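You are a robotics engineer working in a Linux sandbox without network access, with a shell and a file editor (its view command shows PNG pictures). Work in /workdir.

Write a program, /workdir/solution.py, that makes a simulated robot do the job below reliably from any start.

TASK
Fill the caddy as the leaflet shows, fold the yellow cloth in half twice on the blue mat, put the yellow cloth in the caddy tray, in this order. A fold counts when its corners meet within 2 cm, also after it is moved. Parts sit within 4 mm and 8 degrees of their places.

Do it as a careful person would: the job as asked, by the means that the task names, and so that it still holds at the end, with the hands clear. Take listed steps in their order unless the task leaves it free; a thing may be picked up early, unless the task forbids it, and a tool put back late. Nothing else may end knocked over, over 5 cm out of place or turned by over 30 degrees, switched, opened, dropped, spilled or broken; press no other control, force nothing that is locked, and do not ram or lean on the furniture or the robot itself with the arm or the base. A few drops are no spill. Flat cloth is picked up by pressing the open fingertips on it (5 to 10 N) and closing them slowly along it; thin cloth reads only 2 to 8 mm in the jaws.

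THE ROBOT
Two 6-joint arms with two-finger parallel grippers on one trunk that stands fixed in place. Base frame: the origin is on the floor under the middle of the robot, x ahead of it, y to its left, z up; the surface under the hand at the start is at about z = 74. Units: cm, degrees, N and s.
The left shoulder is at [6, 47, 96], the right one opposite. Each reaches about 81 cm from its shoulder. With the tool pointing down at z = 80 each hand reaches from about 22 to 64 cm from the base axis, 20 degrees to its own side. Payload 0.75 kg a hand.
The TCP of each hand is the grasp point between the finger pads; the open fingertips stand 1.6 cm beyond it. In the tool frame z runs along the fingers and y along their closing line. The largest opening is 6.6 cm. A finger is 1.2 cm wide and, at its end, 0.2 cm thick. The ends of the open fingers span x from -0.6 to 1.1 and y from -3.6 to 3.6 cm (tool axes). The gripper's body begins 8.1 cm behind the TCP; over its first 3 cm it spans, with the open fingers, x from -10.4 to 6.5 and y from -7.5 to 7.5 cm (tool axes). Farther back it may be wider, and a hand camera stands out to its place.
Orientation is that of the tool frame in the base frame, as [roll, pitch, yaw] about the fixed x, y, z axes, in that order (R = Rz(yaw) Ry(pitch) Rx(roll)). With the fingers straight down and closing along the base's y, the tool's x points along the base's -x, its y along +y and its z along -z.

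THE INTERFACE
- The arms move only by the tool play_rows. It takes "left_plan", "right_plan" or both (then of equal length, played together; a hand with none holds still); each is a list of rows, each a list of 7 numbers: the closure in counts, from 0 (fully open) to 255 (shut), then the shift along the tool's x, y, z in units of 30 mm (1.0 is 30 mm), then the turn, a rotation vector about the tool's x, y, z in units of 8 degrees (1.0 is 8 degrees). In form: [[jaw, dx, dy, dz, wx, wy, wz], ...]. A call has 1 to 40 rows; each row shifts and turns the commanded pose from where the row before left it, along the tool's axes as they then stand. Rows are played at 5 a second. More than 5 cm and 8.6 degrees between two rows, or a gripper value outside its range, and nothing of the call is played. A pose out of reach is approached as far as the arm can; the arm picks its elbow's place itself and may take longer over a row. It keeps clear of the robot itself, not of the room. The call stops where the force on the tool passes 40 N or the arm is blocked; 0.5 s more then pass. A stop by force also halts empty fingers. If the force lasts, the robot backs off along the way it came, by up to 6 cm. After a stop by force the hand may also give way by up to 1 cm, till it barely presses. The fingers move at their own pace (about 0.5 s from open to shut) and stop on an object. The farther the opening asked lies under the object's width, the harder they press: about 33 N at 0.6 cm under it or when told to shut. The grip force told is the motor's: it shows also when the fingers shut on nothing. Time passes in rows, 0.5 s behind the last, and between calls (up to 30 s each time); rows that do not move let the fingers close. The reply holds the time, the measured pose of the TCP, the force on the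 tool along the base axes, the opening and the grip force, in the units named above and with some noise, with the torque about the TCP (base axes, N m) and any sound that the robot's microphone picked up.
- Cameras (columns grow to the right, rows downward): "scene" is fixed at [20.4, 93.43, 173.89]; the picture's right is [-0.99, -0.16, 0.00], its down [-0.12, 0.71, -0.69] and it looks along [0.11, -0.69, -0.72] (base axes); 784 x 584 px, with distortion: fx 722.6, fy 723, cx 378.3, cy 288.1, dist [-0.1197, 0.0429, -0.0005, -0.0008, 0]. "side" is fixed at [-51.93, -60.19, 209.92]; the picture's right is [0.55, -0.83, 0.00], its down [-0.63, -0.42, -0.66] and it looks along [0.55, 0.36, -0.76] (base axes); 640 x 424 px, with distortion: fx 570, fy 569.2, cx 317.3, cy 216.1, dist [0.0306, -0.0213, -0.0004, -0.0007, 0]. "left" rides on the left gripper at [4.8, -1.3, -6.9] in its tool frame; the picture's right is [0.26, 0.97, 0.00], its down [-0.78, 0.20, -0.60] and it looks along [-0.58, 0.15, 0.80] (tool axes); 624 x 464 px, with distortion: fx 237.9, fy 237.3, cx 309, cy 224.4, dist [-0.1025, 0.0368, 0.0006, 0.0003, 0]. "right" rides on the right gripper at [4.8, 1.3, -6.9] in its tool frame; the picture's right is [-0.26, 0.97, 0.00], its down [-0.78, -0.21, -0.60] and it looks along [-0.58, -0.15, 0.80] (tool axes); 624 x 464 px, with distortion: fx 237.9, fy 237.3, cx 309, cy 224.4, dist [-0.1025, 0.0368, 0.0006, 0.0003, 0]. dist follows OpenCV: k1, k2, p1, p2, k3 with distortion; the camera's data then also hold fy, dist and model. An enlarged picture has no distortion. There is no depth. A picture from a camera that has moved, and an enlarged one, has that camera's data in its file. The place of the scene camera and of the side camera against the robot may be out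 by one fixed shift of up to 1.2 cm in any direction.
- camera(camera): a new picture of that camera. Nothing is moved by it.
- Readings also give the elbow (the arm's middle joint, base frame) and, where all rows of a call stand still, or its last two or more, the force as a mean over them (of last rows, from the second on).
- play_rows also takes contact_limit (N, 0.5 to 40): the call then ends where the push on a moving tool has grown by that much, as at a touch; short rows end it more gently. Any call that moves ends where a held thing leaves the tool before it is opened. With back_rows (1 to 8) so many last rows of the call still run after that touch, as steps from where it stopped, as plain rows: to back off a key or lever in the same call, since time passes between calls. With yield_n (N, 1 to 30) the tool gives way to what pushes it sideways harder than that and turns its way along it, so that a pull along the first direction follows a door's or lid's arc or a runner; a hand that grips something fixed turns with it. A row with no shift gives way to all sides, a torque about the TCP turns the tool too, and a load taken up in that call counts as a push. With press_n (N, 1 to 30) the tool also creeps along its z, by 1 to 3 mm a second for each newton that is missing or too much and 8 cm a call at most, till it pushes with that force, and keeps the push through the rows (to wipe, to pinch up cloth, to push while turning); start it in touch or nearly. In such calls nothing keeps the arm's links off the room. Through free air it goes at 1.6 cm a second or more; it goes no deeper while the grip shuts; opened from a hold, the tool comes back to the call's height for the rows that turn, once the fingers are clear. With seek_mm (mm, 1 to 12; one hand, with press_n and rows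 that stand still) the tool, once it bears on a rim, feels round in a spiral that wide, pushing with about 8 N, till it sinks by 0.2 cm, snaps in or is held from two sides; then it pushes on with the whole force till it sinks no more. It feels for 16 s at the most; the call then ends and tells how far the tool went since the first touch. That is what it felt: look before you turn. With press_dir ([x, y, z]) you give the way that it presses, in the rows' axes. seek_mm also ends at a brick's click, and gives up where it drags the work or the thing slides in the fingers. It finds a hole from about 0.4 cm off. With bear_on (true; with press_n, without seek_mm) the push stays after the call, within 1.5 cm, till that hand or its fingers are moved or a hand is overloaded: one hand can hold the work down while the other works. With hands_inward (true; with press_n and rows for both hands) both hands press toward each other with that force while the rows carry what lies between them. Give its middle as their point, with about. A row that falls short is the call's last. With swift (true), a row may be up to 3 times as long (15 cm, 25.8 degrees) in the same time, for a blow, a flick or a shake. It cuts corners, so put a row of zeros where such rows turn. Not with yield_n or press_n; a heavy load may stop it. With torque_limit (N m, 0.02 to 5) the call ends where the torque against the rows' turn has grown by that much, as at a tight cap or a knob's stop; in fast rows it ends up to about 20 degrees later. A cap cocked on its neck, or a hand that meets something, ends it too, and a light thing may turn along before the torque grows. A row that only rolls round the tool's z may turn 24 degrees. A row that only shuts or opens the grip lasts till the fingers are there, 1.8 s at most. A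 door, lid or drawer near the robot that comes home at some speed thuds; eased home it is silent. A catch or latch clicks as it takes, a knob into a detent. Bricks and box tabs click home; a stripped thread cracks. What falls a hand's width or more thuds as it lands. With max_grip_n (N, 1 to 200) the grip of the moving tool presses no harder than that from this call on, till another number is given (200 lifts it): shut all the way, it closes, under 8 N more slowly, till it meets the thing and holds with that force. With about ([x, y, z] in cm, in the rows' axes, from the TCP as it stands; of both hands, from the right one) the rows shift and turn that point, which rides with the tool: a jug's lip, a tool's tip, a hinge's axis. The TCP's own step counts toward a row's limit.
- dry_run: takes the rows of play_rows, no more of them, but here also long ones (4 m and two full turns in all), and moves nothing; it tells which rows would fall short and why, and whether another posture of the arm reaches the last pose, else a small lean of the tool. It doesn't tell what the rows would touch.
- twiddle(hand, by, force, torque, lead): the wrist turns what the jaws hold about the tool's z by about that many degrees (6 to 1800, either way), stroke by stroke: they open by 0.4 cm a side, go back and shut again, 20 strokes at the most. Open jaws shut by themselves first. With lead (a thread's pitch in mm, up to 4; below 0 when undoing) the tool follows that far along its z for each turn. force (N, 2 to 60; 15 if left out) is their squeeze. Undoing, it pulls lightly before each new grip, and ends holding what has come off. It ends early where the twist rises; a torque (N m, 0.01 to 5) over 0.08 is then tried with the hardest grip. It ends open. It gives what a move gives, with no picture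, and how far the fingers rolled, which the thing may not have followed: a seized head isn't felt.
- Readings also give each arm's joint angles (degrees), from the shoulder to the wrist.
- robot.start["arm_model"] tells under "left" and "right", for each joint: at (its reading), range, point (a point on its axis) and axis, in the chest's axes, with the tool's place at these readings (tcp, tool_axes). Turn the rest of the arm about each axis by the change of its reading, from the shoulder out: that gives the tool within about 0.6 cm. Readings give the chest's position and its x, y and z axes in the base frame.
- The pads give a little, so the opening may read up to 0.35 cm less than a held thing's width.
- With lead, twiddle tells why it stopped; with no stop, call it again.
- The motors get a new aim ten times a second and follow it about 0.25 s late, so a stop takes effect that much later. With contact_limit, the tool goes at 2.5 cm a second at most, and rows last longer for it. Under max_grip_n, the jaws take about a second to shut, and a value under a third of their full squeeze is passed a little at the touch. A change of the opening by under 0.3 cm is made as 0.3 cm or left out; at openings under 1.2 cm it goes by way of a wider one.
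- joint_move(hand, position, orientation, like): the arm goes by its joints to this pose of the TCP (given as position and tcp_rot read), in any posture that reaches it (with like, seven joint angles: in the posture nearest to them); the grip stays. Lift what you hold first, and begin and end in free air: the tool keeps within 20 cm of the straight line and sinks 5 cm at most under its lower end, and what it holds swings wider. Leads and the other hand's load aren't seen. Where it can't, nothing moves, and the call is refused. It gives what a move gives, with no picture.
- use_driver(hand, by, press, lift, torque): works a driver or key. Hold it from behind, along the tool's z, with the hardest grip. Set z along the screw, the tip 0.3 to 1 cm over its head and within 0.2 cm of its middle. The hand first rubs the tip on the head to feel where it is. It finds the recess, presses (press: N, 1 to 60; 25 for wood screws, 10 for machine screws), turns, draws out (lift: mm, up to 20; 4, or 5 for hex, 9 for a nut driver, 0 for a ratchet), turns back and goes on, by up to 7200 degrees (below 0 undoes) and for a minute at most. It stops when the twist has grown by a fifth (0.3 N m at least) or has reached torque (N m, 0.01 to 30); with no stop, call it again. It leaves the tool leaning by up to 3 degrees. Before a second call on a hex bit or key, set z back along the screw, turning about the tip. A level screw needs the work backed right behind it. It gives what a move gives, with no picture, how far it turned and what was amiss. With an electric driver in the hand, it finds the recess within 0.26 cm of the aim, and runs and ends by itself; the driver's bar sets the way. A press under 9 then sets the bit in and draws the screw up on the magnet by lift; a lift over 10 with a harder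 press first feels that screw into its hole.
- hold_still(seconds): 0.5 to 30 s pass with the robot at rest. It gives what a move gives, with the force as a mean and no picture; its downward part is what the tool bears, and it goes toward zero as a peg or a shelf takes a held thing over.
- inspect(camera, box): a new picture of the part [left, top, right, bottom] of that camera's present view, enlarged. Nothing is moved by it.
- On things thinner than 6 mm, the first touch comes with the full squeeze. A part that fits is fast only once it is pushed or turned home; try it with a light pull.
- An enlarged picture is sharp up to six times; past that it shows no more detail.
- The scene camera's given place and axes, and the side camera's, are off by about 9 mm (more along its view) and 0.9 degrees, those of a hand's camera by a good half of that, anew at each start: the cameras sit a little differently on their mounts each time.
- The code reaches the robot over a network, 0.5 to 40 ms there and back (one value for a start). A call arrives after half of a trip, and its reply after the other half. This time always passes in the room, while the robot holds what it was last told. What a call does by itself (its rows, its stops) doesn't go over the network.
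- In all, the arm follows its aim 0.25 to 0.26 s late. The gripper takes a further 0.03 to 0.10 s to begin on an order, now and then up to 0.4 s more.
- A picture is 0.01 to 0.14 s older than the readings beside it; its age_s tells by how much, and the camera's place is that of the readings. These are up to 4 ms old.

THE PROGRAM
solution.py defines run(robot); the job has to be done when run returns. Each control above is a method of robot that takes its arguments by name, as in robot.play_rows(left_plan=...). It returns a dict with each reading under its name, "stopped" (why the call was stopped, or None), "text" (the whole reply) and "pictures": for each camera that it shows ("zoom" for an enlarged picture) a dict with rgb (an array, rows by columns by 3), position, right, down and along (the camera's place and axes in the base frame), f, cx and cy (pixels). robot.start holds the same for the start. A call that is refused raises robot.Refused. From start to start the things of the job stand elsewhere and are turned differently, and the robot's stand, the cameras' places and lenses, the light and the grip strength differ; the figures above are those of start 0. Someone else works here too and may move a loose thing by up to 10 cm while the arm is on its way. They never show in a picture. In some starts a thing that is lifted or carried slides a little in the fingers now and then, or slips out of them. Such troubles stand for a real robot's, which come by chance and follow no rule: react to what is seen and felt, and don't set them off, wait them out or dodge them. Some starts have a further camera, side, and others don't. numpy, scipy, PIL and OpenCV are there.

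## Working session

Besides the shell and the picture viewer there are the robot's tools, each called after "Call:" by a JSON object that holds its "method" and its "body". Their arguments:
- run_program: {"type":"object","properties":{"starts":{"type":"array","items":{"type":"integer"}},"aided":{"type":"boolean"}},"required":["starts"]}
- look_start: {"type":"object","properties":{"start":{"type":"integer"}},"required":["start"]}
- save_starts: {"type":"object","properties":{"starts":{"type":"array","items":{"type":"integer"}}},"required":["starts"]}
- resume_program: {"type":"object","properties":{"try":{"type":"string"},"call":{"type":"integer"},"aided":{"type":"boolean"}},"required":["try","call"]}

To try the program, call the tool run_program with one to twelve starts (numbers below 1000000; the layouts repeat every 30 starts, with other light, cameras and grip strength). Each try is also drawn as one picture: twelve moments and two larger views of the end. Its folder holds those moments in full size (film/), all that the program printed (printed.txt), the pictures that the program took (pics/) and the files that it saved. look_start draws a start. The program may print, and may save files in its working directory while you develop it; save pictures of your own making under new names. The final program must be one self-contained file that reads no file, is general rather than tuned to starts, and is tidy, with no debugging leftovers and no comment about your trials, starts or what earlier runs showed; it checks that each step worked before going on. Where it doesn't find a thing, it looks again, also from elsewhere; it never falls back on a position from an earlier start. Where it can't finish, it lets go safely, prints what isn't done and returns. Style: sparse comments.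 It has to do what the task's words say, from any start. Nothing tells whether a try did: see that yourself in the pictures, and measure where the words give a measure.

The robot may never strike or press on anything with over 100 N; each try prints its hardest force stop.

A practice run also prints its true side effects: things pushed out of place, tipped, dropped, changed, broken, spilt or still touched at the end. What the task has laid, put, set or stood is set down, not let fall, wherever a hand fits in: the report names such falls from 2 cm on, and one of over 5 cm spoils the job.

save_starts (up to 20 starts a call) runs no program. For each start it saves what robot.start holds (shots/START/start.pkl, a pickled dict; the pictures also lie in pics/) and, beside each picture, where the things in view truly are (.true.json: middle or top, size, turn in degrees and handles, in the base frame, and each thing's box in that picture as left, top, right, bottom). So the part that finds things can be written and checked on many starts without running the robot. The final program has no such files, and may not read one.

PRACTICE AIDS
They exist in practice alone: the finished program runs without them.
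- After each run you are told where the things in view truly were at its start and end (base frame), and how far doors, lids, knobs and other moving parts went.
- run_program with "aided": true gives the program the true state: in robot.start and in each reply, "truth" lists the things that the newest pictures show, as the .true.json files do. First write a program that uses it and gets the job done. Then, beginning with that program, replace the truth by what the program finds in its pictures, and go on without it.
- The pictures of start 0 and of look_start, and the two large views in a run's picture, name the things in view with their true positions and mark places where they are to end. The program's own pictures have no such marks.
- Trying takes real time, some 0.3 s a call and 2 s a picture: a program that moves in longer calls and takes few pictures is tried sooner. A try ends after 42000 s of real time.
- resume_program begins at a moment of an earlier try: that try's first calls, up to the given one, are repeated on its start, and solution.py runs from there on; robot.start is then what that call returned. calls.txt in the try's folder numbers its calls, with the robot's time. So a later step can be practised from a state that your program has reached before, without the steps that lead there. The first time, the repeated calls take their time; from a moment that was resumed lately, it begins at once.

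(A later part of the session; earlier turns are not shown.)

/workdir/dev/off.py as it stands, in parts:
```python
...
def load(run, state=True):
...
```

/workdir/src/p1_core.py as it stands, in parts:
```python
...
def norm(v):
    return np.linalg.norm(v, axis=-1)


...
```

```bash
cd /workdir && cat src/p7_fold.py
```

```text
# ---------------------------------------------------------------- folding

def excess(values):
    return np.maximum(values, 0).max(-1)


class Folding:
    """The bench is where both hands can spread the cloth: x runs away from its near right corner, y to the left."""

    def __init__(self, table):
        self.table, self.left, self.right = table, table.left, table.right
        self.bench = self.choose_bench()
        self.yaw = self.bench[2]
        self.ahead, self.across = heading(self.yaw), heading(self.yaw + 90)
        self.tried = []

    def choose_bench(self):
        left, right, mat, caddy = self.left, self.right, self.table.mat, self.table.caddy
        spots, options = grid(mat[:2] - CLOTH / 2, 16, 1.0).reshape(-1, 1, 2), []
        for yaw in range(-30, 22, 3):
            def at(*points):
                return spots + placed(np.array([0, 0, yaw]), CLOTH * np.array(points))

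            def distance(arm, *points):
                return norm(at(*points) - arm.shoulder[:2])

            off_mat = outside(mat, MAT_SIZE, at(*[(x, y) for x in (0, 0.5, 1) for y in (0, 1)]))
            lean = np.clip((distance(right, (0, 0)) - 57) / 10, 0, 1)
            lacking = np.max([excess(distance(right, (0, 0)) - 68), excess(distance(right, (0.7, 0)) - 77),
                              excess(24 - distance(left, (0, 1))), excess(distance(left, (0.85, 0.55)) - 70),
                              excess(distance(left, (0.3, 0.5)) - 54), excess(off_mat - 3),
                              excess(28 + 3 * lean - at((0, 0))[..., 0]), excess(28 - at((0, 1))[..., 0]),
                              excess(3.5 - outside(caddy, CADDY_SIZE, at(*[(x / 7, 0) for x in range(8)])))], 0)
            cost = 20 * lacking + np.maximum(off_mat + 2, 0).sum(-1) + 0.3 * excess(distance(right, (0, 0)) - 59)
            options.append((cost.min(), *spots[cost.argmin(), 0], yaw))
        return np.array(min(options)[1:])

    def at(self, x, y, z=0):
        return placed(self.bench, [x, y, MAT_TOP + z])

    def clear(self, arm, tool):
        """The pose, raised until the hand is clear of what stands on the table."""
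        options = (shifted(tool, z=z) for z in range(16))
        return next((t for t in options if self.table.room(arm, t, hand_points(2.5)) > 2), tool)

    def stand_by(self):
        arm, rest = self.right, pose((32, -28), 97, 40)
        if norm(arm.pose[:3] - rest[:3]) > 4:
            arm.move(raised(arm.pose, CLEAR - 4), raised(shifted(arm.pose, -6 * arm.outward(arm.pose)), CLEAR))
            arm.swing(rest)

    def peer(self, arm, point, distance, turn=0):
        """Look at the point from as nearly straight above as the arm can."""
        ahead = arm.outward(point)
        point = point[:2] - 0.1 * distance * heading(bearing(ahead) + turn)
        stances = [facing(at_height(point, TABLE), distance, bearing(ahead) + turn, tilt * ahead)
                   for tilt in range(-10, 61, 5)]
        stance = next((s for s in stances if arm.reaches(s, 58)), within_reach(arm, stances[4]))
        arm.opening = arm.OPEN
        sweep({arm: [raised(arm.pose, min(stance[2], CLEAR)), self.clear(arm, stance)]}, 4)
        return look(arm)

    def close_up(self, point, way, tilt=35):
        """An enlarged picture of the point, looking this way at a slant."""
        arm, point = self.left, at_height(point, MAT_TOP + 0.5)
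        arm.opening = arm.OPEN
        stance = self.clear(arm, within_reach(arm, facing(point, 24, way, tilt * heading(way))))
        sweep({arm: [raised(arm.pose, stance[2]), stance]}, 4)
        return magnify(look(arm), point, 6)

    def find_cloth(self, near, distance=44):
        self.stand_by()
        views, patch = [], None
        for turn, elsewhere in ((0, (14, 14)), (50, (14, -10)), (-50, (14, 38)), (0, None)):
            views.append(self.peer(self.left, near, distance, turn))
            try:
                patch = Patch(views, near)
            except Trouble:
                near = elsewhere and self.at(*elsewhere)
                continue
            if patch.bare.mean() > 0.97:
                break
            near = (patch.middle + patch.rim[~patch.bare].mean(0)) / 2
        if patch is None:
            raise Trouble("the cloth was not found")
        return patch

    def pinches(self, arm, point, ridges, count=1):
        """The best poses with both fingertips on the point, closing about square to a ridge, with their cost."""
        options = [((turn / 10) ** 2 + (tilt / 40) ** 2 + (heading(ridge) @ arm.outward(point) < -0.3), ridge + turn, tilt)
                   for ridge in ridges for turn in range(-40, 41, 8) for tilt in range(-44, 49, 4)]
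        found = []
        for cost, yaw, tilt in sorted(options):
            tool = backed(pose(point, MAT_TOP, yaw, tilt * heading(yaw)), TIP)
            if (len(found) < count and arm.stretch(tool) < 60 and arm.reaches(tool, 57.5 + abs(tilt) / 18)
                    and min(self.table.room(arm, shifted(tool, z=z), hand_points(arm.OPEN)) for z in (0, 6)) > 1):
                found.append((cost, tool))
        if not found:
            raise Trouble(f"the {arm.name} hand does not reach the cloth")
        return found

    def pinch_pair(self, aims):
        """For each arm's point and ridge, a pose that leaves room for the other hand."""
        right, left = self.right, self.left
        first, second = (self.pinches(arm, *aims[arm], 60) for arm in (right, left))
        trees = [KDTree(hand_cloud(right, tool)) for _, tool in first]
        clouds = [np.concatenate([hand_cloud(left, shifted(tool, z=z)) for z in (0, 4, 8)]) for _, tool in second]
        for _, i, j in sorted((a[0] + b[0], i, j) for i, a in enumerate(first) for j, b in enumerate(second)):
            if trees[i].query(clouds[j], distance_upper_bound=2.5)[0].min() > 2.5:
                return {right: first[i][1], left: second[j][1]}
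        raise Trouble("there is no room for both hands")

    def carry(self, span, *stops, step=4.5, over=None):
        """Move both hands, this far apart, through stops (x, z) over the bench or another place."""
        left, right = self.left, self.right
        over = np.r_[self.at(0, 2)[:2], self.yaw] if over is None else over
        across = heading(over[2] + 90)
        rights = [self.clear(right, dangling(right, placed(over, [x, 0, MAT_TOP + z]), over[2] + 90, 15 * across))
                  for x, z in stops]
        lefts = [dangling(left, backed(shifted(tool, span * across), -TIP)[:3], over[2] - 90, -15 * across)
                 for tool in rights]
        sweep({right: rights, left: lefts}, step)

    def over_stand(self, span, *stops):
        """Carry through stops (distance, elevation) from the front edge of the robot's own stand."""
        stops = [(0, STAND_TOP - MAT_TOP) + distance * heading(180 - elevation) for distance, elevation in stops]
        self.carry(span, *stops, over=np.array([STAND_FRONT, -span / 2, 0]))

    def straighten(self, span, hang=19.3):
        """A hanging edge keeps the curl of lying and would tuck under. Bending it over an edge takes that out."""
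        self.over_stand(span, (hang + 4, 112), *[(hang, elevation) for elevation in (90, 65, 40, 15, 40, 65, 90)],
                        (hang + 5, 104))

    def put_down(self):
        """Lay whatever the hands hold on the mat and draw them back."""
        holders = [arm for arm in (self.right, self.left) if arm.opening == 0]
        if self.right not in holders:
            self.stand_by()
        elif self.left not in holders:
            park(self.left)
        span = min(norm(fingertips(self.left) - fingertips(self.right)) - 1, 24) if len(holders) == 2 else 12
        if holders:
            high = max(fingertips(arm)[2] for arm in holders) - MAT_TOP
            stops = (18, max(high, 16)), (28, max(high - 8, 16)), (24, min(high, 25)), (12, 11), (1, 3)
            try:
                sweep({arm: [self.clear(arm, dangling(arm, self.at(x, 3 + span * (arm is self.left), z),
                                                      self.yaw - 60 * arm.side)) for x, z in stops]
                       for arm in holders}, 4.5)
            finally:
                release(*holders)
            self.stand_by()

    def take_rim(self, patch):
        """The left hand pinches the cloth where it sticks out farthest."""
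        left, rim = self.left, patch.rim[::3]
        cost = (sum(norm(rim - spot) < 4 for spot in self.tried[-2:]) + ~patch.bare[::3] - norm(rim - patch.middle) / 50
                + 3 * (outside(self.table.caddy, CADDY_SIZE, rim) < 6) + 3 * (norm(rim - left.shoulder[:2]) > 66)
                + 3 * (rim[:, 0] < STAND_FRONT + 10) + 2 * (outside(self.table.mat, MAT_SIZE, rim) > 3))
        spot = rim[cost.argmin()]
        self.tried.append(spot)
        inward = patch.inward(spot)
        tool = self.pinches(left, spot + 3.5 * inward, bearing(inward) + np.arange(0, 360, 90))[0][1]
        sweep({left: [shifted(tool, z=12)]}, 4, wait=0)
        pinch(left, tool, (3.5, 4.5, 6))

    def find_tip(self, holder, taker, near, way, back, heights):
        views = []
        for turn, z in zip((18, -18, 0), heights):
            around = way - turn * taker.side
            aim = around + 8 * taker.side
            tool = pose(near[:2] - back * heading(around), z + 0.17 * back, aim, 80 * heading(aim))
            taker.swing(self.clear(taker, tool))
            views.append(look(taker))
        return lowest_corner(views, fingertips(holder))

    def take_tip(self, holder, taker):
        """One hand lets the cloth hang and the other takes its lowest corner. Gives the length between them."""
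        def aloft(arm, y):
            point = np.array([38.0, y * arm.side, 126.0])
            return dangling(arm, point, bearing(arm.outward(point)))

        if taker.opening == 0:
            sweep({holder: [aloft(holder, 7)], taker: [aloft(taker, 7)]}, 4, wait=0)
            taker.jaws(taker.OPEN)
            sweep({taker: [aloft(taker, 24)]}, 4, wait=0)
        else:
            sweep({holder: [dangling(holder, fingertips(holder) + [0, 0, 28], holder.pose[5]), aloft(holder, 7)]},
                  4, wait=0)
        top = backed(aloft(holder, 7), -TIP)[:3]
        way = bearing(taker.outward(top)) - 42 * taker.side
        taker.opening = taker.OPEN
        tip = self.find_tip(holder, taker, top, way, 21, (95, 92, 89))
        mark('length', None, length=norm(tip - top))  # dev
        turn = wrap(way + 180 - bearing(tip - top))
        turn -= np.clip(turn, -40, 40)
        goal = top + [0, 0, 95 - tip[2]]
        if goal[2] < 110:
            raise Trouble("the cloth hangs in a bundle")
        sweep({holder: [dangling(holder, goal, holder.pose[5] + turn)]}, wait=2)
        grasp = self.find_tip(holder, taker, goal + rot([0, 0, turn]) @ (tip - top), way, 13, (94.5, 93, 91))
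        mark('tip', None, tip=grasp)  # dev
        if not 88 < grasp[2] < goal[2] - 13 or not taker.reaches(level(grasp, way), 60):
            raise Trouble("the hanging corner is out of reach")
        sweep({taker: [level(grasp, way, 7), level(grasp, way, -0.5)]}, 2)
        taker.settle(level(grasp, way, -0.5), 0.4, 2, height=0.3)
        taker.jaws(0, rows=4)
        mark('caught', taker, gap=10 * taker.gap)  # dev
        return norm(fingertips(holder) - grasp)

    def take_diagonal(self):
        """Pass the cloth from hand to hand until they hold opposite corners."""
        holder, taker = self.left, self.right
        for count in range(5):
            length = self.take_tip(holder, taker)
            if count and length > 1.12 * CLOTH:
                return length
            holder, taker = taker, holder
        raise Trouble("the cloth does not hang open")

    def lay_triangle(self, span):
        """Draw the two free corners open over an edge, and lay them down one on the other."""
        self.over_stand(span - 6, (30, 120))
        self.over_stand(span, (19, 115), (17, 60), (28, 12))
        mark('combed')  # dev
        self.over_stand(span, (33, 60), (31, 100))
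        self.carry(span, (27, 26), (20, 20), (4, 5), (1, 3))
        release(self.left)

    def open_triangle(self):
        """The left hand takes only the upper of the two corners and turns it up like a page."""
        left, anchor = self.left, fingertips(self.right)
        patch = Patch([self.peer(left, self.at(15, 19), 36)], self.at(14, 14))
        apex = patch.rim[patch.rim @ self.ahead > (patch.rim @ self.ahead).max() - 4]
        spot = apex.mean(0) - P['apex'] * self.ahead
        mark('trail', left, spot=spot, wide=np.ptp(apex @ self.across), far=norm(spot - anchor[:2]))  # dev
        if np.ptp(apex @ self.across) > 16 or norm(spot - anchor[:2]) < CLOTH - 11:
            raise Trouble("no corner trails behind")
        tool = self.pinches(left, spot, [self.yaw + P['ridge']])[0][1]
        sweep({left: [shifted(tool, z=12)]}, 4, wait=0)
        pinch(left, tool, (2.8, 3.1, 3.4, 3.8, 4.2))
        edge = fingertips(left) - anchor
        sweep({left: [dangling(left, anchor + rot(at_height(-angle * self.across, 0)) @ edge, tool[5])
                      for angle in (30, 60, 90)]})
        mark('paged', left)  # dev

    def spread(self):
        """Hang the cloth from both hands and draw it away over the mat, so that its free corners lie near."""
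        span = min(norm(fingertips(self.left) - fingertips(self.right)), CLOTH - 5)
        sweep({arm: [dangling(arm, at_height(fingertips(arm), 91), arm.pose[5])] for arm in (self.left, self.right)},
              4, wait=0)
        self.carry(span - 1, (8, 31))
        self.straighten(span)
        self.carry(span, (-4, 31))
        mark('hung')  # dev
        self.carry(span, (-3, 28), (4, 24.5), (12, 17), (21, 7), (26, 2))
        release(self.left, self.right, way=3 * self.ahead)

    def near_corners(self, patch):
        """The two near corners, if the cloth lies about open."""
        points, _, blunt = map(np.array, zip(*[patch.corner(side * self.across - self.ahead) for side in (-1, 1)]))
        mark('corners', None, corners=points, blunt=blunt, width=norm(points[1] - points[0]), area=patch.area)  # dev
        wide = CLOTH - 3.5 < norm(points[1] - points[0]) < CLOTH + 1.5
        return points if wide and patch.area > 0.55 * CLOTH ** 2 and blunt.max() < 4 else None

    def take_corners(self, corners):
        """Pinch a hem at both near corners. Gives the distance between the hands and each hem's width."""
        left, right = self.left, self.right
        across = unit(corners[1] - corners[0])
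        seen = {arm: Patch([self.peer(left, point, 20)], point).corner(left_of(across) + arm.side * across, point, 4)
                for arm, point in zip((right, left), corners)}
        alongs = {arm: heading(bearing(corner.inward) - 45 * arm.side) if corner.blunt < 1.5 else -arm.side * across
                  for arm, corner in seen.items()}
        turn, side, edge, scoop = STYLES[P['style']]
        spots = {arm: seen[arm].point + side * along + edge * arm.side * left_of(along) for arm, along in alongs.items()}
        tools = self.pinch_pair({arm: (spots[arm], [bearing(along) + turn * arm.side]) for arm, along in alongs.items()})
        right.opening = right.OPEN
        sweep({left: [shifted(tools[left], z=7)]}, 4, wait=0)
        right.swing(shifted(tools[right], -8 * right.outward(corners[0]), 13))
        sweep({right: [shifted(tools[right], z=7)]})
        hems = {}
        for arm, corner in seen.items():
            moved = Patch([look(arm)], corner.point).corner(-corner.inward, corner.point, 4).point - corner.point
            mark('hover', None, corner=corner.point, blunt=corner.blunt, moved=moved)  # dev
            trusted = arm is left or norm(moved) > 1.2
            inward = heading(bearing(alongs[arm]) + (90 - turn) * arm.side)
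            hems[arm] = pinch(arm, shifted(tools[arm], moved * trusted), (5, 6.6) if scoop else (3.4, 4.0, 4.6), inward * (not scoop))
            hems[arm] = 1.4 if scoop else hems[arm]
        span = CLOTH - 2 * side - sum(hems.values()) * heading(turn)[1]
        return (self.tauten(span + 1.2) if P['taut'] else min(norm(fingertips(left) - fingertips(right)), span)) - P['slack'], hems

    def tauten(self, most):
        """Draw the hands apart until the edge between them is straight. Gives its length."""
        left, edge = self.left, fingertips(self.left) - fingertips(self.right)
        goal = shifted(left.pose, (most - norm(edge)) * unit(edge))
        stopped = left.move(goal, step=0.5, wait=1)
        length = norm(fingertips(left) - fingertips(self.right))
        mark('taut', left, before=norm(edge), most=most, length=length, force=np.array([left.force, self.right.force]))  # dev
        if not stopped:
            left.move(shifted(left.pose, left.pose - goal))
        return length

    def first_fold(self, span, hems):
        """Lay the lower half of the hanging cloth down, going away, and come back to its corners."""
        left, right = self.left, self.right
        turn, side, margin, scoop = STYLES[P['style']]
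        hem = margin + np.mean(list(hems.values())) * heading(turn)[0]
        hang = CLOTH - hem
        grips = {right: self.at(hem, 2)[:2], left: self.at(hem, 2 + span)[:2]}
        tools = self.pinch_pair({arm: (grips[arm], [self.yaw - arm.side * (90 - turn)]) for arm in grips})

        def stop(arm, x, z):
            return dangling(arm, at_height(grips[arm] + (x - hem) * self.ahead, MAT_TOP + z), tools[arm][5], tools[arm][3:5])

        def go(*stops, step):
            sweep({arm: [stop(arm, *place) for place in stops] for arm in grips}, step)

        for bent in (6, 7):
            go((9, 14), (9, hang + 5), step=4)
            self.straighten(span - 0.5, hang - bent)
            go((-3.5, hang + 5), step=4)
            mark('hung2')  # dev
            go((-2.4, hang + 0.7), (4.6, hang - 3), (15.1, hang - 13), step=4)
            go((10.6, hang - 15.3), (6, 7), step=2.3)
            corners = {}
            for arm, grip in grips.items():
                corners[arm] = Patch([look(arm)], grip).corner(arm.side * self.across - self.ahead, grip, 12)
                mark('lower', None, corner=corners[arm].point, blunt=corners[arm].blunt)  # dev
            edge = corners[left].point - corners[right].point
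            if max(corner.blunt for corner in corners.values()) < 1.7 and abs(norm(edge) - CLOTH) < 1.5:
                break
        else:
            self.spread()
            raise Trouble("the lower half of the cloth does not lie flat")
        across, middle = unit(edge), corners[right].point + edge / 2
        grips = {arm: middle - (margin + hems[arm] * heading(turn)[0] + P['in1']) * left_of(across) + (arm.side * span / 2 - P['bias1']) * across for arm in grips}
        go((hem + 1, 4), (hem, 1.2), step=1.5)
        go((hem, 0.8), step=1)
        mark('placed', left, grips=np.array([grips[right], grips[left]]))  # dev
        if scoop:
            return release(left, right)
        for arm in grips:
            work_jaws(arm, hems[arm] + P['more'], -hems[arm] / 2 * heading(bearing(across) - 90 - turn * arm.side), P['soft'])
            mark('unpinched', arm)  # dev
        follow({arm: [shifted(arm.pose, -max(z / 4 - 1, 0) * arm.outward(arm.pose), z) for z in (1.5, 4, 7, 11)] for arm in grips})

    def crease_grasp(self, crease, yaw):
        """Roll and tilt with which the right hand can slip a finger under the crease, or None."""
        hand = hand_points(3.4)
        for roll, tilt in ((42, 12), (42, 22), (36, 12), (36, 22), (42, 32), (36, 32), (30, 32), (30, 40)):
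            tools = [scooping(crease + x * heading(yaw + 90), 0, yaw, roll, tilt) for x in (-1.5, 1.6)]
            if all(self.right.reaches(t, 59.5) for t in tools) and self.table.room(self.right, tools[0], hand) > 0.5:
                return roll, tilt
        return None

    def choose_lay(self, yaw):
        """Where on the mat the second crease is to lie, so that both hands get there."""
        spots = grid(self.table.mat, 20, 1.0).reshape(-1, 2)
        outline = placed(np.array([0, 0, yaw]), [(x, y) for x in (-7.4, 7.4) for y in (-1, 15)])
        off_mat = outside(self.table.mat, MAT_SIZE, spots[:, None] + outline).max(1)
        wrist = spots + 21.6 * np.sin(np.radians(P['roll'])) * heading(yaw - 90)
        reach = norm(spots - self.right.shoulder[:2])
        cost = (np.maximum(off_mat + 3.5, 0) ** 2 + np.maximum(norm(wrist - self.left.shoulder[:2]) - 58, 0) ** 2
                + np.maximum(reach - 71, 0) ** 2 + 0.1 * reach
                + 0.1 * np.maximum(10 - outside(self.table.caddy, CADDY_SIZE, spots), 0) ** 2)
        for spot in spots[cost.argsort()[:200]]:
            if all(self.crease_grasp(spot + x * heading(yaw + 90), yaw) for x in (-1, 1)):
                return spot
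        raise Trouble("no place on the mat suits both hands")

    def second_fold(self):
        """Lift the strip by its middle, so that its halves hang together, and lay them down sideways."""
        left = self.left
        strip = self.find_cloth(self.at(8, 15), 30)
        ends = np.array([strip.farthest(side * self.across - self.ahead) for side in (-1, 1)])
        yaw = self.yaw + wrap(cv2.minAreaRect(np.float32(strip.rim))[2] - self.yaw, 90)
        ahead, across = heading(yaw), heading(yaw + 90)
        mark('strip', None, ends=ends, yaw=yaw, size=np.array([strip.extent(ahead), strip.extent(across)]), area=strip.area, middle=strip.middle)  # dev
        for end, turn in zip(ends, (0, -45)):  # dev
            self.close_up(end, yaw + turn)  # dev
            mark('close1', None, end=end)  # dev
        if abs(strip.extent(ahead) - CLOTH / 2) > 2 or abs(strip.extent(across) - CLOTH) > 2.5:
            raise Trouble("the first fold is not even")
        yaw = bearing(ends[1] - ends[0]) - 90 + P['skew']
        middle = ends.mean(0) + ((strip.middle - ends.mean(0)) @ heading(yaw)) * heading(yaw) + P['bias2'] * across
        tool = rolled(at_height(middle, MAT_TOP + 0.2), yaw)
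        crease = self.choose_lay(yaw)
        sweep({left: [shifted(tool, z=8)]}, 4, wait=0)
        pinch(left, tool, (left.OPEN,) * 2)
        if left.gap < 0.2:
            raise Trouble("the pinch missed the strip's lower layer")

        def stop(y, z, roll=0):
            return rolled(at_height(crease + (y + 2.5) * across, MAT_TOP + z), yaw, roll)

        sweep({left: [shifted(tool, z=15)]}, 2)
        mark('draped', left)  # dev
        sweep({left: [stop(P['run'], 15), stop(P['run'], 13.2)]}, 2)
        mark('over', left)  # dev
        sweep({left: [stop(9, P['skim']), stop(5, 7, P['roll'] / 5), stop(1.5, 3.3, P['roll'] * 0.7), stop(0, P['low'], P['roll'])]}, P['speed'])
        mark('down', left, crease=crease)  # dev
        check_hold(left)
        left.jaws(1.6)
        left.move(shifted(left.pose, -P['push'] * across, 3), shifted(left.pose, -P['push'] * across, 6), step=1.5)
        return crease + 7 * across, yaw

    def store(self, near, yaw):
        """Take the folded cloth by its second crease and draw it low over the wall into the tray."""
        right, caddy = self.right, self.table.caddy
        square = Patch([self.peer(self.left, near, 26)], near, MAT_TOP + 0.7)
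        yaw += wrap(cv2.minAreaRect(np.float32(square.rim))[2] - yaw, 90)
        ahead, across = heading(yaw), heading(yaw + 90)
        band = square.points[np.abs((square.points - square.middle) @ ahead) < 1]
        crease = square.middle + ((band - square.middle) @ across).min() * across
        lean = self.crease_grasp(crease, yaw)
        mark('square', None, yaw=yaw, size=np.array([square.extent(ahead), square.extent(across)]), area=square.area, crease=crease, lean=lean)  # dev
        self.close_up(square.farthest(across - ahead), yaw - 45)  # dev
        mark('close2', None)  # dev
        if max(abs(square.extent(way) - CLOTH / 2) for way in (ahead, across)) > 3:
            raise Trouble("the second fold is not even")
        if lean is None:
            raise Trouble("the right hand does not reach the folded cloth")
        park(self.left)
        right.opening = 3.4

        def low(y, z):
            return scooping(crease + y * across, z, yaw, *lean)

        right.swing(low(-3, 12))
        sweep({right: [low(-1.5, 1.2)]})
        right.settle(low(-1.5, 0.15), 0.3, 3, height=0.12)
        sweep({right: [low(P['deep'], 0)]}, 1)
        mark('under', right, tool=low(P['deep'], 0))  # dev
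        rows = []
        for right.opening in np.linspace(3.4, 0, 5)[1:]:
            rows.append(right.row((0, -0.07, 0, 0, 0, 0)))
        right.play(rows + [right.row()] * 2)
        sweep({right: [shifted(right.pose, z=2)]}, 1)
        mark('taken', right)  # dev
        check_hold(right)

        def over(u, z):
            return rolled(placed(caddy, [u, -3.3, TABLE + z]), caddy[2] + 90, *lean)

        sweep({right: [over(-15, 4.5), over(-8, 4), over(0, 2.7), over(5.5, 1.8)]}, 1.5)
        mark('in', right)  # dev
        check_hold(right)
        right.jaws(1.6)
        right.move(shifted(right.pose, 3 * heading(caddy[2]), 3), shifted(right.pose, 4 * heading(caddy[2]), 12), step=1.5)
        square = Patch([self.peer(right, placed(caddy, [0, -3]), 26)], caddy, FLOOR + 0.7)
        mark('stored', None)  # dev
        self.stand_by()
        self.close_up(square.farthest(heading(caddy[2] + 225)), caddy[2] + 45)
        mark('close3', None)  # dev

    def take_back(self):
        """Lift the cloth out of the tray and lay it on the mat."""
        right, tray = self.right, placed(self.table.caddy, [0, -3])
        park(self.left)
        patch = Patch([self.peer(right, tray, 26)], tray, FLOOR + 0.7)
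        spot = placed(self.table.caddy, np.clip(local(self.table.caddy, patch.middle) - 4, (-6, -8), (6, 0)))
        tool = shifted(self.pinches(right, spot, [bearing(right.outward(spot))])[0][1], z=0.7)
        sweep({right: [shifted(tool, z=10)]}, 4, wait=0)
        pinch(right, tool, (3.4, 4.5, 6))
        sweep({right: [dangling(right, at_height(placed(self.table.caddy, [u, -7]), TABLE + z), tool[5])
                       for u, z in ((-7, 12), (-14, 22))]})

    def lay_open(self):
        """Gives the two near corners of the spread cloth."""
        for _ in range(5):
            patch = self.find_cloth(self.at(12, 14)[:2])
            corners = self.near_corners(patch)
            if corners is not None:
                return corners
            self.take_rim(patch)
            self.lay_triangle(self.take_diagonal() - 1)
            self.open_triangle()
            self.spread()
        raise Trouble("the cloth does not lie open")

    def fold_and_store(self):
        self.first_fold(*self.take_corners(self.lay_open()))
        self.store(*self.second_fold())
```

```bash
cd /workdir && cat dev/hook.py dev/cy.py dev/ex.py dev/rs.py dev/y1.py dev/mk.sh dev/state.py; ls dev; ls runs 2>/dev/null | tail -30; ls
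```

```text
import pickle, time
np.set_printoptions(precision=2, suppress=True, linewidth=200)
LOG = dict(views=[], ev=[]); T0 = time.time(); TRUTH = {}; LAST = {}; NCALL = [0]; NOW = [0]
def note_(*a):
    with open('log.txt', 'a') as f: print('[%d %.0f %.0f]' % (NCALL[0], NOW[0], time.time() - T0), *a, file=f)
def dump(): pickle.dump(LOG, open('log.pkl', 'wb'))
class Spy:
    def __init__(s, robot):
        s.r = robot; s.start = robot.start; s.Refused = robot.Refused; s.take(robot.start)
        LOG['start'] = {k: v for k, v in robot.start.items() if k != 'pictures'}
    def take(s, r):
        LAST.update({a: b for a, b in r.items() if a.startswith(('left_', 'right_'))})
        NOW[0] = r.get('time', NOW[0]) or 0
        for t in r.get('truth') or []: TRUTH[t['name']] = dict(t, at=NCALL[0])
    def __getattr__(s, k):
        def f(**kw):
            r = getattr(s.r, k)(**kw); NCALL[0] += 1; s.take(r)
            if r.get('stopped'): note_('STOP', k, r['stopped'])
            for name, pic in (r.get('pictures') or {}).items():
                LOG['views'].append(dict(call=NCALL[0], cam=kw.get('camera'), pic={a: b for a, b in pic.items() if a != 'rgb'},
                    reply=dict(LAST, truth=r.get('truth'))))
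            return r
        return f
def shot(robot, tag, cam='scene'):
    robot.camera(camera=cam); t = TRUTH['yellow cloth']; LOG['views'][-1]['tag'] = tag
    note_('SHOT', tag, t['at'] == NCALL[0], t['own_corners'], t['lies_open'], t['top_z'], {k: v for k, v in t.items() if k not in ('name', 'centre', 'corners', 'top_z', 'own_corners', 'lies_open', 'box', 'at')})
ROBOT = []; LOG['marks'] = []; CYCLE = [0]; P = {}
def mark(tag, arm=None, **kw):
    if arm is not None: look(arm)
    t = TRUTH.get('yellow cloth') or {}
    if arm is not None and t and t['at'] != NCALL[0] or tag in SHOTS: ROBOT[0].camera(camera='scene'); t = TRUTH.get('yellow cloth') or {}
    LOG['views'][-1]['tag'] = '%d %s' % (CYCLE[0], tag)
    LOG['marks'].append(dict(kw, tag=tag, cycle=CYCLE[0], call=NCALL[0], t=NOW[0], view=len(LOG['views']) - 1, P=dict(P), arm=arm and arm.name,
        c=np.array(t.get('own_corners', np.zeros((4, 3)))), open=t.get('lies_open'), top=t.get('top_z'), fresh=t.get('at') == NCALL[0],
        **{a.name: dict(tool=a.tool, gap=float(a.gap), force=a.force) for a in ROBOT[1:]}))
    note_('MARK', tag, *['%.2f' % a.gap for a in ROBOT[1:]], kw)
SHOTS = set()
def where(item):
    t = TRUTH.get(item.name) or {}
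    return np.r_[t.get('centre', [0, 0, 0]), t.get('tilt', 0)]
import traceback
SHOTS = {'hung', 'hung2', 'over', 'combed', 'fail'}
LIMIT = 4200
STYLES = dict(hem=(0, 1.6, 1.9, 0), diag=(45, .7, .7, 0), deep=(45, 1.8, 1.8, 0), scoop=(45, .85, .85, 1))
CHOICES = dict(apex=[2], ridge=[-135], force=[8], more=[0.3], slack=[0.2], style=['hem', 'diag', 'scoop', 'scoop'], taut=[0, 1, 1], soft=[3, 6], in1=[0], bias1=[0], skew=[0], bias2=[0.2], run=[19], skim=[10.3], roll=[22], low=[1.8], speed=[4], push=[3], deep=[1.4])
def cycles(F):
    rng = np.random.default_rng(); LOG['state']['bench'] = F.bench; t0 = time.time(); quick = 0
    while time.time() - t0 < LIMIT and quick < 4:
        CYCLE[0] += 1; t1 = NOW[0]
        P.update({k: v[rng.integers(len(v))] for k, v in CHOICES.items()})
        try:
            F.fold_and_store(); F.take_back()
        except Trouble as e: mark('fail', None, why=str(e))
        except Exception: mark('fail', None, why=traceback.format_exc()[-400:])
        try: F.put_down()
        except Exception as e: mark('fail', None, why='putdown ' + repr(e))
        for a in (F.left, F.right): a.untangle()
        quick = quick + 1 if NOW[0] - t1 < 40 else 0; dump()
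def go(F, L, R): cycles(F)
def wedge(arm, xy, z, way, roll, opening):
    side = 1 if heading(way - 90) @ arm.outward(xy) > 0 else -1
    lower = rolled(at_height(xy, MAT_TOP + 0.15 + z), way - 90 * side, roll * side)
    return np.r_[(pose_frame(lower) @ [0, side * opening / 2, 0, 1])[:3], lower[3:]]
def slide(arm, way, force, step=0.4):
    n = int(norm(way) / step) + 1
    return arm.press([arm.row(np.r_[at_height(way, 0) @ arm.tool[:3, :3] / 3 / n, 0, 0, 0])] * n + [arm.row()], force)
def corners(): return np.array(TRUTH['yellow cloth']['own_corners'])
def zoom(tag, arm, point=None, **kw):
    magnify(look(arm), fingertips(arm) if point is None else point, 7); t = TRUTH['yellow cloth']; mark(tag, None, **kw)
import traceback
def setup(robot):
    robot, L, R, mat, caddy = restore(robot); ROBOT[:] = robot, L, R
    T = Table.__new__(Table); T.left, T.right, T.mat, T.caddy, T.places = L, R, mat, caddy, {}
    T.places = {i: T.well(i) for i in ITEMS}
    for a in (L, R): a.opening = 0.0 if a.gap < 1 else float(a.gap)
    return Folding(T), L, R
def run(robot):
    try: go(*setup(robot))
    except Exception: print(traceback.format_exc()[-500:])
    finally: dump(); print('t', NOW[0], round(time.time() - T0))
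import traceback
def run(robot):
    robot = Spy(robot); L, R = Arm(robot, 'left'), Arm(robot, 'right'); ROBOT[:] = robot, L, R
    rng = np.random.default_rng(); out = []
    try:
        s = survey_table(robot, L, R); table = Table(s)
        LOG['state'] = dict(L=L.error, R=R.error, mat=s.mat, caddy=s.caddy, bal=(L.balance, R.balance))
        try: Filling(table).fill()
        except Exception as e:
            print(traceback.format_exc()[-300:])
            for a in (L, R): a.jaws(6.6); a.move(raised(a.pose, 95))
        LOG['state']['caddy_end'] = table.caddy; note_('FILLED')
        cycles(Folding(table))
    except Exception: print(traceback.format_exc()[-600:])
    finally: dump(); print('t', NOW[0], round(time.time() - T0))
#!/bin/sh
# dev/mk.sh experiment.py : solution.py = sources (without the final run) + hook + experiment
cd /workdir; cat $(ls src/p*.py | grep -v p9_) dev/hook.py "$@" > solution.py; python3 -m py_compile solution.py
import sys,pickle,glob,numpy as np
S=pickle.load(open(glob.glob('/workdir/runs/'+sys.argv[1])[0]+'/log.pkl','rb'))['state']
print('STATE = {'+', '.join('%r: np.array(%r)'%(k,np.asarray(v,float).round(4).tolist()) for k,v in S.items())+'}')
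print('''def restore(robot):
    robot = Spy(robot); L, R = Arm(robot, 'left'), Arm(robot, 'right'); LOG['state'] = STATE
    L.error, R.error = STATE['L'], STATE['R']; L.balance, R.balance = np.float32(STATE['bal'])
    return robot, L, R, STATE['mat'], STATE.get('caddy_end', STATE['caddy'])''')
bench.py
c1.py
cc.py
cl.py
cov.py
cr.py
cs.py
cu.py
cy.py
e1.py
e2.py
e3.py
ed.py
ex.py
fe.py
fell.py
fric.py
hook.py
ic.py
it.py
jumps.py
kin.py
kin2.py
lib0.py
meas1.py
mk.sh
mont.py
ms.py
off.py
p4_old.txt
p5_old.txt
p7_old.txt
pics.py
plans.py
res.py
rs.py
st.py
state.py
t1.py
t10.py
t11.py
t12.py
t13.py
t14.py
t2.py
t3.py
t4.py
t5.py
t6.py
t7.py
t8.py
t9.py
tg.py
tp.py
trk.py
truth.py
tt.py
tv.py
vw.py
x1.py
x2.py
x3.py
x4.py
x5.py
x6.py
x7.py
y1.py
y2.py
zm.py
zs.py
047_start0
048_start0
049_start0
050_start0
051_start1
052_start1
053_start1
054_start34
054_start35
054_start38
054_start39
054_start42
054_start58
055_start42
056_start0
057_start30
057_start31
057_start32
057_start33
057_start36
057_start37
057_start40
057_start41
057_start43
057_start44
057_start45
057_start47
058_start0
059_start0
060_start0
__pycache__
dev
pics
runs
shots
solution.py
src
start0
view
```

```bash
cd /workdir && cat dev/st.py | cut -c1-900; cat /tmp/x.py; cat dev/ms.py dev/cr.py dev/tg.py dev/fe.py; python3 - <<'E'
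import json,glob,numpy as np
for s in range(30):
    f=glob.glob(f'shots/{s}/**/*scene*.true.json',recursive=True)
    t=json.load(open(f[0])); t=t if isinstance(t,list) else t.get('things',t)
    if s==0: print([ (x['name']) for x in t]); print([x for x in t if 'cloth' in x['name'] or 'mat' in x['name']])
E
```

```text
STATE = {'L': np.array([0.0129, -0.4753, 0.2546, 1.5477, 0.057, -0.68, 0.0401, 0.0586, 0.0628, 0.1828, 0.3261, -0.1682, 0.2585, 0.4449, 0.7076, -0.6542, -0.2691]), 'R': np.array([0.2662, 0.1299, 0.0552, 1.1826, -2.2274, 5.4796, -0.0449, -0.0558, 0.0001, 0.1287, -0.1466, 0.048, -0.0271, -0.3352, -0.1941, 0.0497, 0.0594]), 'mat': np.array([50.6087, 18.0561, -99.2766]), 'caddy': np.array([49.9117, -17.2779, -99.2651]), 'bal': np.array([[1.0495, 1.0031, 0.9789], [1.0651, 1.0385, 1.0145]]), 'caddy_end': np.array([48.9742, -18.1364, -99.4154]), 'bench': np.array([31.9587, 4.4061, -12.0])}
def restore(robot):
    robot = Spy(robot); L, R = Arm(robot, 'left'), Arm(robot, 'right'); LOG['state'] = STATE
    L.error, R.error = STATE['L'], STATE['R']; L.balance, R.balance = np.float32(STATE['bal'])
    return robot, L, R, STATE['mat'], STATE.get('caddy_end', STATE['caddy'])
def go(F, L, R):
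    P.update({k: v[0] for k, v in CHOICES.items()})
    p = F.find_cloth(F.at(8, 15)[:2], 30); mark('start', L); c = corners(); c = c[c[:, 1].argsort()]
    across = unit(c[2:, :2].mean(0) - c[:2, :2].mean(0)); ahead = -left_of(across); yaw = bearing(ahead)
    L.opening = 5.0; spot = c[3, :2] + 6 * ahead
    def at(d, z, roll=25): return wedge(L, spot - d * across, z, yaw - 90, roll, L.opening)
    t = at(-1.0, 0.1); sweep({L: [shifted(t, z=6), t]}); L.settle(t, .2, 3); L.press([L.row()] * 5, 1.5); mark('down', L, f=L.force)
    slide(L, -2.2 * across, 1.5); mark('in', L, f=L.force)
    for d, z, roll in ((1.3, 1, 25), (1.8, 2, 28), (2.6, 2.8, 40), (3.2, 2.8, 55), (4.2, 2.0, 55), (5, 1.2, 55)):
        L.move(at(d, z, roll), step=0.4, wait=1); mark('lift', L, want=(pose_frame(at(d, z, roll)) @ [0, 0, 1.6, 1])[:3])
    rows = []
    for L.opening in np.linspace(5, 0, 7)[1:]: rows.append(L.row((0, 0.1, 0, 0, 0, 0)))
    L.play(rows + [L.row()] * 2); mark('shut', L, gap=L.gap * 10); L.move(shifted(L.pose, -2 * across, 4), step=1); mark('up', L, gap=L.gap * 10)
import sys,re
exec(open('/workdir/dev/off.py').read())
np.set_printoptions(precision=1)
def tips(m,a): return (m[a]['tool']@[0,0,1.6,1])[:3]
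def fmt(v): return re.sub(r'\s+',' ',str(np.round(v,1).tolist() if not isinstance(v,(str,type(None))) else v)).replace(', ',',')
STD=('tag','cycle','call','t','view','P','arm','c','open','top','fresh','left','right')
if __name__=='__main__':
  for run in sorted(glob.glob('/workdir/runs/'+sys.argv[1]+('' if '_' in sys.argv[1] else '*'))):
    for m in pickle.load(open(run+'/log.pkl','rb'))['marks']:
        if re.fullmatch(sys.argv[2],m['tag']) and (len(sys.argv)<4 or str(m['cycle']) in sys.argv[3].split(',') or '%s.%d'%(run.split('start')[-1],m['cycle']) in sys.argv[3].split(',')):
            print('%s.%d'%(run.split('start')[-1],m['cycle']),m['tag'],'v%d'%m['view'],*[k+'='+fmt(v) for k,v in m.items() if k not in STD],'c',fmt(m['c']),'L',fmt(tips(m,'left')),'R',fmt(tips(m,'right')))
exec(open('/workdir/dev/off.py').read())
# cr.py RUN ids cols x0 y0 x1 y1 : crops
D=load(sys.argv[1]+'*'); cols=int(sys.argv[3]); x0,y0,x1,y1=map(int,sys.argv[4:8]); w=1200//cols; ids=list(map(int,sys.argv[2].split(',')))
mont([cv2.resize(marked(D,i)[y0:y1,x0:x1],(w,w*(y1-y0)//(x1-x0)),interpolation=cv2.INTER_CUBIC) for i in ids],'/workdir/view/a.png',cols,1,list(map(str,ids)))
import sys
exec(open('/workdir/dev/off.py').read())
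# tg.py RUNGLOB tags cols [cycles] [full]: crops round the cloth for tagged views
import re
def crop(im,w):
    h=cv2.cvtColor(cv2.GaussianBlur(im,(0,0),1.5),cv2.COLOR_BGR2HSV)
    m=cv2.morphologyEx(cv2.inRange(h,(20,165,50),(30,255,255)),cv2.MORPH_OPEN,disc(2)); n,lab,st,_=cv2.connectedComponentsWithStats(cv2.dilate(m,disc(8)))
    x,y,bw,bh=st[1+st[1:,4].argmax(),:4] if n>1 and 'full' not in sys.argv else (0,0,im.shape[1],im.shape[0]); b=[x,y,x+bw,y+bh]; r=max(bw,bh,90)*(.5 if 'full' in sys.argv else .56); k=w/2/r
    return cv2.warpAffine(cv2.GaussianBlur(im,(0,0),max(.3,.4/k)),np.array([[k,0,w/2-k*(b[0]+b[2])/2],[0,k,w/2-k*(b[1]+b[3])/2]]),(w,w),flags=cv2.INTER_CUBIC)
cols=int(sys.argv[3]); w=min(1200//cols,400); ims=[]; tags=[]
for run in sorted(glob.glob('/workdir/runs/'+sys.argv[1]+('' if '_' in sys.argv[1] else '*'))):
    D=load(run.split('/')[-1])
    for m in D['marks']:
        if re.fullmatch(sys.argv[2],m['tag']) and (len(sys.argv)<5 or sys.argv[4] in ('all','full') or str(m['cycle']) in sys.argv[4].split(',') or '%s.%d'%(run.split('start')[-1],m['cycle']) in sys.argv[4].split(',')):
            ims.append(crop(marked(D,m["view"]),w)); tags.append('%s.%d %s'%(run.split('start')[-1],m['cycle'],m['tag']))
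mont(ims[:48],'/workdir/view/a.png',cols,1,tags); print(len(ims))
exec(open('/workdir/dev/off.py').read())
# fold errors in (ahead, left): strip top-minus-lower right,left; square layers bottom..top relative to layer 2
f=lambda v:' '.join('%4.1f'%x for x in np.ravel(v))
for run in sorted(glob.glob('/workdir/runs/'+sys.argv[1]+('' if '_' in sys.argv[1] else '*'))):
    for m in pickle.load(open(run+'/log.pkl','rb'))['marks']:
        c=m['c']
        if m['tag']=='hung2': o=c[:,2].argsort(); lo=sorted(o[:2],key=lambda i:c[i,1]); up=sorted(o[2:],key=lambda i:c[i,1])
        if m['tag']=='placed': pl=c
        if m['tag']=='strip':
            ac=unit(c[lo[1],:2]-c[lo[0],:2]); A=np.array([-left_of(ac),ac])
            print('\n%s.%d'%(run[-2:],m['cycle']),m['P']['style'][0],'w%.0f'%norm(c[lo[1]]-c[lo[0]]),f((c[up]-c[lo])[:,:2]@A.T),end='')
        if m['tag'] in('square','stored'): print(' |',' ,'.join(f((c[i]-c[lo[1]])[:2]@A.T) for i in (up[0],lo[0],up[1])),end='')
['air duster', 'putty pot', 'screen spray', 'swab tube', 'keyboard brush', 'yellow cloth', 'blue mat', 'caddy tray', 'caddy']
[{'name': 'yellow cloth', 'centre': [53.8, 16.8, 76.0], 'corners': [[60.6, 10.0, 74.4], [57.9, 26.8, 75.7], [41.8, 19.5, 75.6], [55.4, 5.0, 74.3]], 'top_z': 80.8, 'own_corners': [[41.8, 19.5, 75.6], [45.9, 15.8, 74.3], [55.4, 5.0, 74.3], [58.7, 21.7, 77.6]], 'lies_open': 0.29, 'box': [198, 312, 323, 403]}, {'name': 'blue mat', 'top': [50.5, 17.5, 74.2], 'size': [39.6, 36.6], 'yaw': -100.0}]
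```

```bash
cd /workdir && python3 - <<'E'
import json,glob,numpy as np
for s in range(30):
    f=glob.glob(f'shots/{s}/**/*scene*.true.json',recursive=True)
    t=json.load(open(f[0])); t=t if isinstance(t,list) else t.get('things',t)
    m=[x for x in t if x['name']=='blue mat'][0]; c=np.array(m['top'][:2]); a=np.radians(m['yaw']); ex=np.array([np.cos(a),np.sin(a)]); ey=np.array([-ex[1],ex[0]])
    K=[c+19.8*u*ex+18.3*v*ey for u,v in((1,-1),(1,1),(-1,-1),(-1,1))]
    print(s,c,m['yaw'],'NR',K[0].round(0),'R:',[int(np.linalg.norm(k-[6,-47])) for k in K[:3]+[c]],'L:',[int(np.linalg.norm(k-[6,47])) for k in K+[c]])
E
python3 dev/fe.py 057; echo; python3 dev/ms.py 060 start
```

```text
0 [50.5 17.5] -100.0 NR [29.  1.] R: [53, 72, 92, 78] L: [51, 78, 30, 67, 53]
1 [48.1 17.8] -76.0 NR [35. -6.] R: [50, 81, 81, 77] L: [60, 78, 24, 55, 51]
2 [41.6 21.3] -94.0 NR [22.  3.] R: [52, 70, 91, 77] L: [46, 70, 19, 55, 43]
3 [48.1 19.7] -87.0 NR [31. -1.] R: [52, 77, 88, 78] L: [54, 76, 24, 59, 50]
4 [40.6 37.5] -82.0 NR [25. 15.] R: [65, 87, 102, 91] L: [37, 61, 15, 51, 35]
5 [48.7 17. ] -78.0 NR [35. -6.] R: [50, 80, 82, 76] L: [60, 79, 25, 56, 52]
6 [39.3 29.8] -76.0 NR [26.  6.] R: [56, 83, 92, 83] L: [45, 64, 11, 46, 37]
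7 [42.7 18. ] -77.0 NR [29. -5.] R: [47, 77, 81, 74] L: [57, 73, 19, 50, 46]
8 [46.5 36.4] -100.0 NR [25. 20.] R: [69, 81, 109, 92] L: [32, 64, 28, 62, 41]
9 [46.  22.9] -98.0 NR [25.  6.] R: [56, 73, 95, 80] L: [45, 72, 24, 61, 46]
10 [48.2 34.4] -94.0 NR [29. 16.] R: [66, 84, 105, 91] L: [38, 67, 26, 62, 44]
11 [56. 25.] -95.0 NR [36.  7.] R: [61, 83, 99, 87] L: [50, 79, 33, 70, 54]
12 [48.9 23.2] -77.0 NR [36. -0.] R: [55, 85, 87, 82] L: [55, 75, 22, 56, 49]
13 [40.6 14.6] -80.0 NR [26. -8.] R: [43, 72, 79, 70] L: [58, 74, 20, 50, 47]
14 [38.1 21.4] -79.0 NR [24. -2.] R: [48, 75, 84, 75] L: [51, 68, 14, 46, 41]
15 [41.8 21.2] -85.0 NR [25. -0.] R: [50, 74, 87, 77] L: [50, 70, 17, 52, 44]
16 [51.  18.7] -97.0 NR [30.  1.] R: [54, 74, 92, 79] L: [51, 78, 29, 66, 53]
17 [42.6 24.2] -82.0 NR [27.  2.] R: [53, 78, 89, 80] L: [49, 69, 16, 51, 43]
18 [43.1 25. ] -85.0 NR [27.  4.] R: [54, 78, 91, 80] L: [47, 69, 17, 53, 43]
19 [49.1 19.9] -77.0 NR [36. -4.] R: [52, 83, 84, 79] L: [58, 77, 23, 56, 50]
20 [46.2  3.7] -86.0 NR [ 29. -17.] R: [37, 67, 72, 64] L: [68, 86, 32, 61, 59]
21 [42.4 31. ] -87.0 NR [25. 10.] R: [60, 81, 98, 86] L: [41, 65, 17, 53, 39]
22 [49.9 21.3] -102.0 NR [28.  6.] R: [57, 73, 96, 81] L: [46, 75, 30, 66, 50]
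23 [39.5 12.9] -80.0 NR [ 25. -10.] R: [41, 70, 77, 68] L: [59, 74, 21, 49, 47]
24 [40.  24.7] -89.0 NR [22.  5.] R: [54, 74, 92, 79] L: [45, 67, 15, 51, 40]
25 [50.3 23.5] -98.0 NR [29.  6.] R: [58, 76, 97, 83] L: [46, 75, 28, 65, 50]
26 [51.9 20. ] -103.0 NR [30.  5.] R: [56, 73, 96, 81] L: [48, 77, 32, 69, 53]
27 [39.5 25.9] -82.0 NR [24.  4.] R: [53, 77, 90, 80] L: [46, 66, 13, 48, 39]
28 [59.4 29.1] -101.0 NR [38. 13.] R: [67, 85, 106, 92] L: [46, 78, 39, 75, 56]
29 [35.2 23.2] -77.0 NR [22. -0.] R: [49, 75, 85, 76] L: [49, 64, 11, 42, 37]

30.2 s w29  2.5  0.4  1.3 -0.8 |  4.5 -3.9 ,-0.4 -0.4 ,-0.0 -2.3 |  3.3 -1.2 ,-0.3 -0.2 , 0.6 -2.1
30.3 s w30  2.8  0.5  2.1 -1.6 | -0.7 -11.3 , 5.6 -21.2 ,-2.5 -13.1
30.4 h w28  6.2  1.6  1.7 -0.1 |  3.1 -2.1 ,-0.6 -1.0 , 0.6 -0.4 |  1.3 -2.1 ,-0.6 -0.4 , 0.5 -0.4
30.6 s w29  1.0  0.4  0.8 -0.7 |  0.0 -3.3 , 0.2  0.1 ,-0.2 -1.9 |  0.4 -2.4 , 0.1  0.3 ,-0.4 -2.2
32.5 h w30  1.8  2.1  0.5  0.3 | -1.3 -7.5 ,-3.7 -1.1 , 2.2 -2.0 |  1.5 -7.0 ,-1.0 -0.7 , 4.6 -1.9
32.7 s w29  1.2 -1.6 -0.2 -3.2 | -1.4 -4.9 ,-0.5 -1.0 , 0.5 -4.9
32.8 s w29  1.2  0.0  3.3 -0.8 |  0.1 -3.0 , 2.4 -1.4 , 3.6 -1.2 | -1.4 -2.2 , 0.8  0.3 , 2.7 -2.2
33.2 s w29  0.1  1.1  0.6 -1.6 | -4.4 -5.1 , 5.1 -1.9 , 0.3 -2.8
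33.9 s w28  3.9  1.0  7.3 -1.4
37.2 s w29 -0.1  0.8  0.6 -2.9 | -2.3 -2.8 , 0.8 -2.3 , 0.8 -2.5 |  1.4 -0.0 ,-0.9 -0.2 , 1.4 -3.1
37.5 s w29  0.1  0.7  2.5 -1.9 |  0.1 -2.7 , 1.6  1.0 , 3.3 -1.1 | -0.8 -7.0 , 2.8 -1.7 , 2.4 -0.4
37.6 s w29 -1.1  1.7 -1.2 -0.2 |  1.9 -7.3 ,-2.3  0.5 ,-0.7 -0.2 |  1.9 -0.3 ,-2.3  1.5 ,-0.1 -0.3
37.7 d w29  2.0  1.5  0.9 -0.3 | -1.1 -8.4 ,11.6 -16.2 ,-6.1 -11.3
41.1 s w30  1.4  2.5  0.4  0.1 |  3.4 -5.8 ,-3.9 -3.8 , 0.6  0.0 |  1.6 -5.0 ,-4.4 -1.2 , 0.2 -0.3
43.1 d w29  3.1  2.9  1.4 -1.8 |  2.2  0.2 ,-0.3  1.9 , 0.9 -3.2
43.2 d w29  2.5  0.9 -0.2 -0.8 | 11.0 -7.1 ,17.9 -14.6 , 5.0 -5.9
43.3 s w28  2.0  2.1  1.8 -0.9 |  0.4 -6.0 ,-0.6 -1.8 , 1.3 -2.3 |  0.3 -5.8 ,-0.4  2.6 , 1.2 -2.4
43.4 d w28  3.9  0.8  1.4  0.6 |  3.5 -2.1 , 0.7  3.4 , 1.2 -0.1 |  2.9 -0.6 , 0.4  4.0 , 1.3  0.1
44.1 h w29  2.2  0.9  2.9 -3.9 |  1.0 -6.5 , 0.6 -0.3 , 1.7 -2.3 |  1.4 -2.6 , 0.7  0.2 , 2.1 -2.6
44.2 s w29  0.8  0.5  2.0 -2.2 |  1.6 -3.1 , 0.6 -0.0 ,-0.5 -4.3 |  1.5 -1.9 , 0.6  0.3 , 0.5 -5.4
44.3 s w29  0.8  0.3  2.4 -1.1
44.4 h w29  1.4  1.5  2.9 -1.5 | -7.2 -6.1 , 0.4 -6.1 ,-5.3 -4.1
45.1 s w29  1.4  0.9  1.9  0.1 |  1.6 -1.8 , 0.1 -3.0 , 1.4 -0.6 |  1.3 -1.8 , 0.5  3.0 , 1.5 -0.7
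45.2 h w28  2.8  0.4  2.6  1.0 |  1.0 -2.3 , 1.6  0.1 , 1.8  0.3 | -0.2 -1.3 , 0.3  0.3 , 2.1 -0.1
45.4 s w29  0.7  0.7  1.8 -0.7 |  1.9 -3.3 , 5.7 -2.2 , 1.8 -0.2 | -0.2 -4.6 , 5.9 -2.6 , 1.1 -1.2
47.2 s w28  0.9  0.4 -1.3 -1.1 |  0.6 -4.5 , 0.6 -0.2 , 4.2 -3.1 |  1.0 -4.3 , 0.7  0.0 , 4.8 -3.1
47.3 h w28  1.0  0.7  1.4  1.8 |  0.1 -2.8 ,-1.7 -3.2 , 0.3  1.5 | -0.1 -1.9 ,-2.7  0.5 ,-0.2  1.4
47.4 h w25  1.2  2.3  1.4  3.2 |  1.0 -4.2 ,-1.6 -0.5 , 1.2  3.1 | -1.8 -2.3 ,-1.6  1.2 , 2.2  1.6
0.0 start v2 c [[32.7,3.1,75.5],[36.8,31.2,74.6],[35.8,32.3,74.3],[32.4,3.3,74.5]] L [38.9,10.2,95.2] R [31.7,-28.2,95.4]
```

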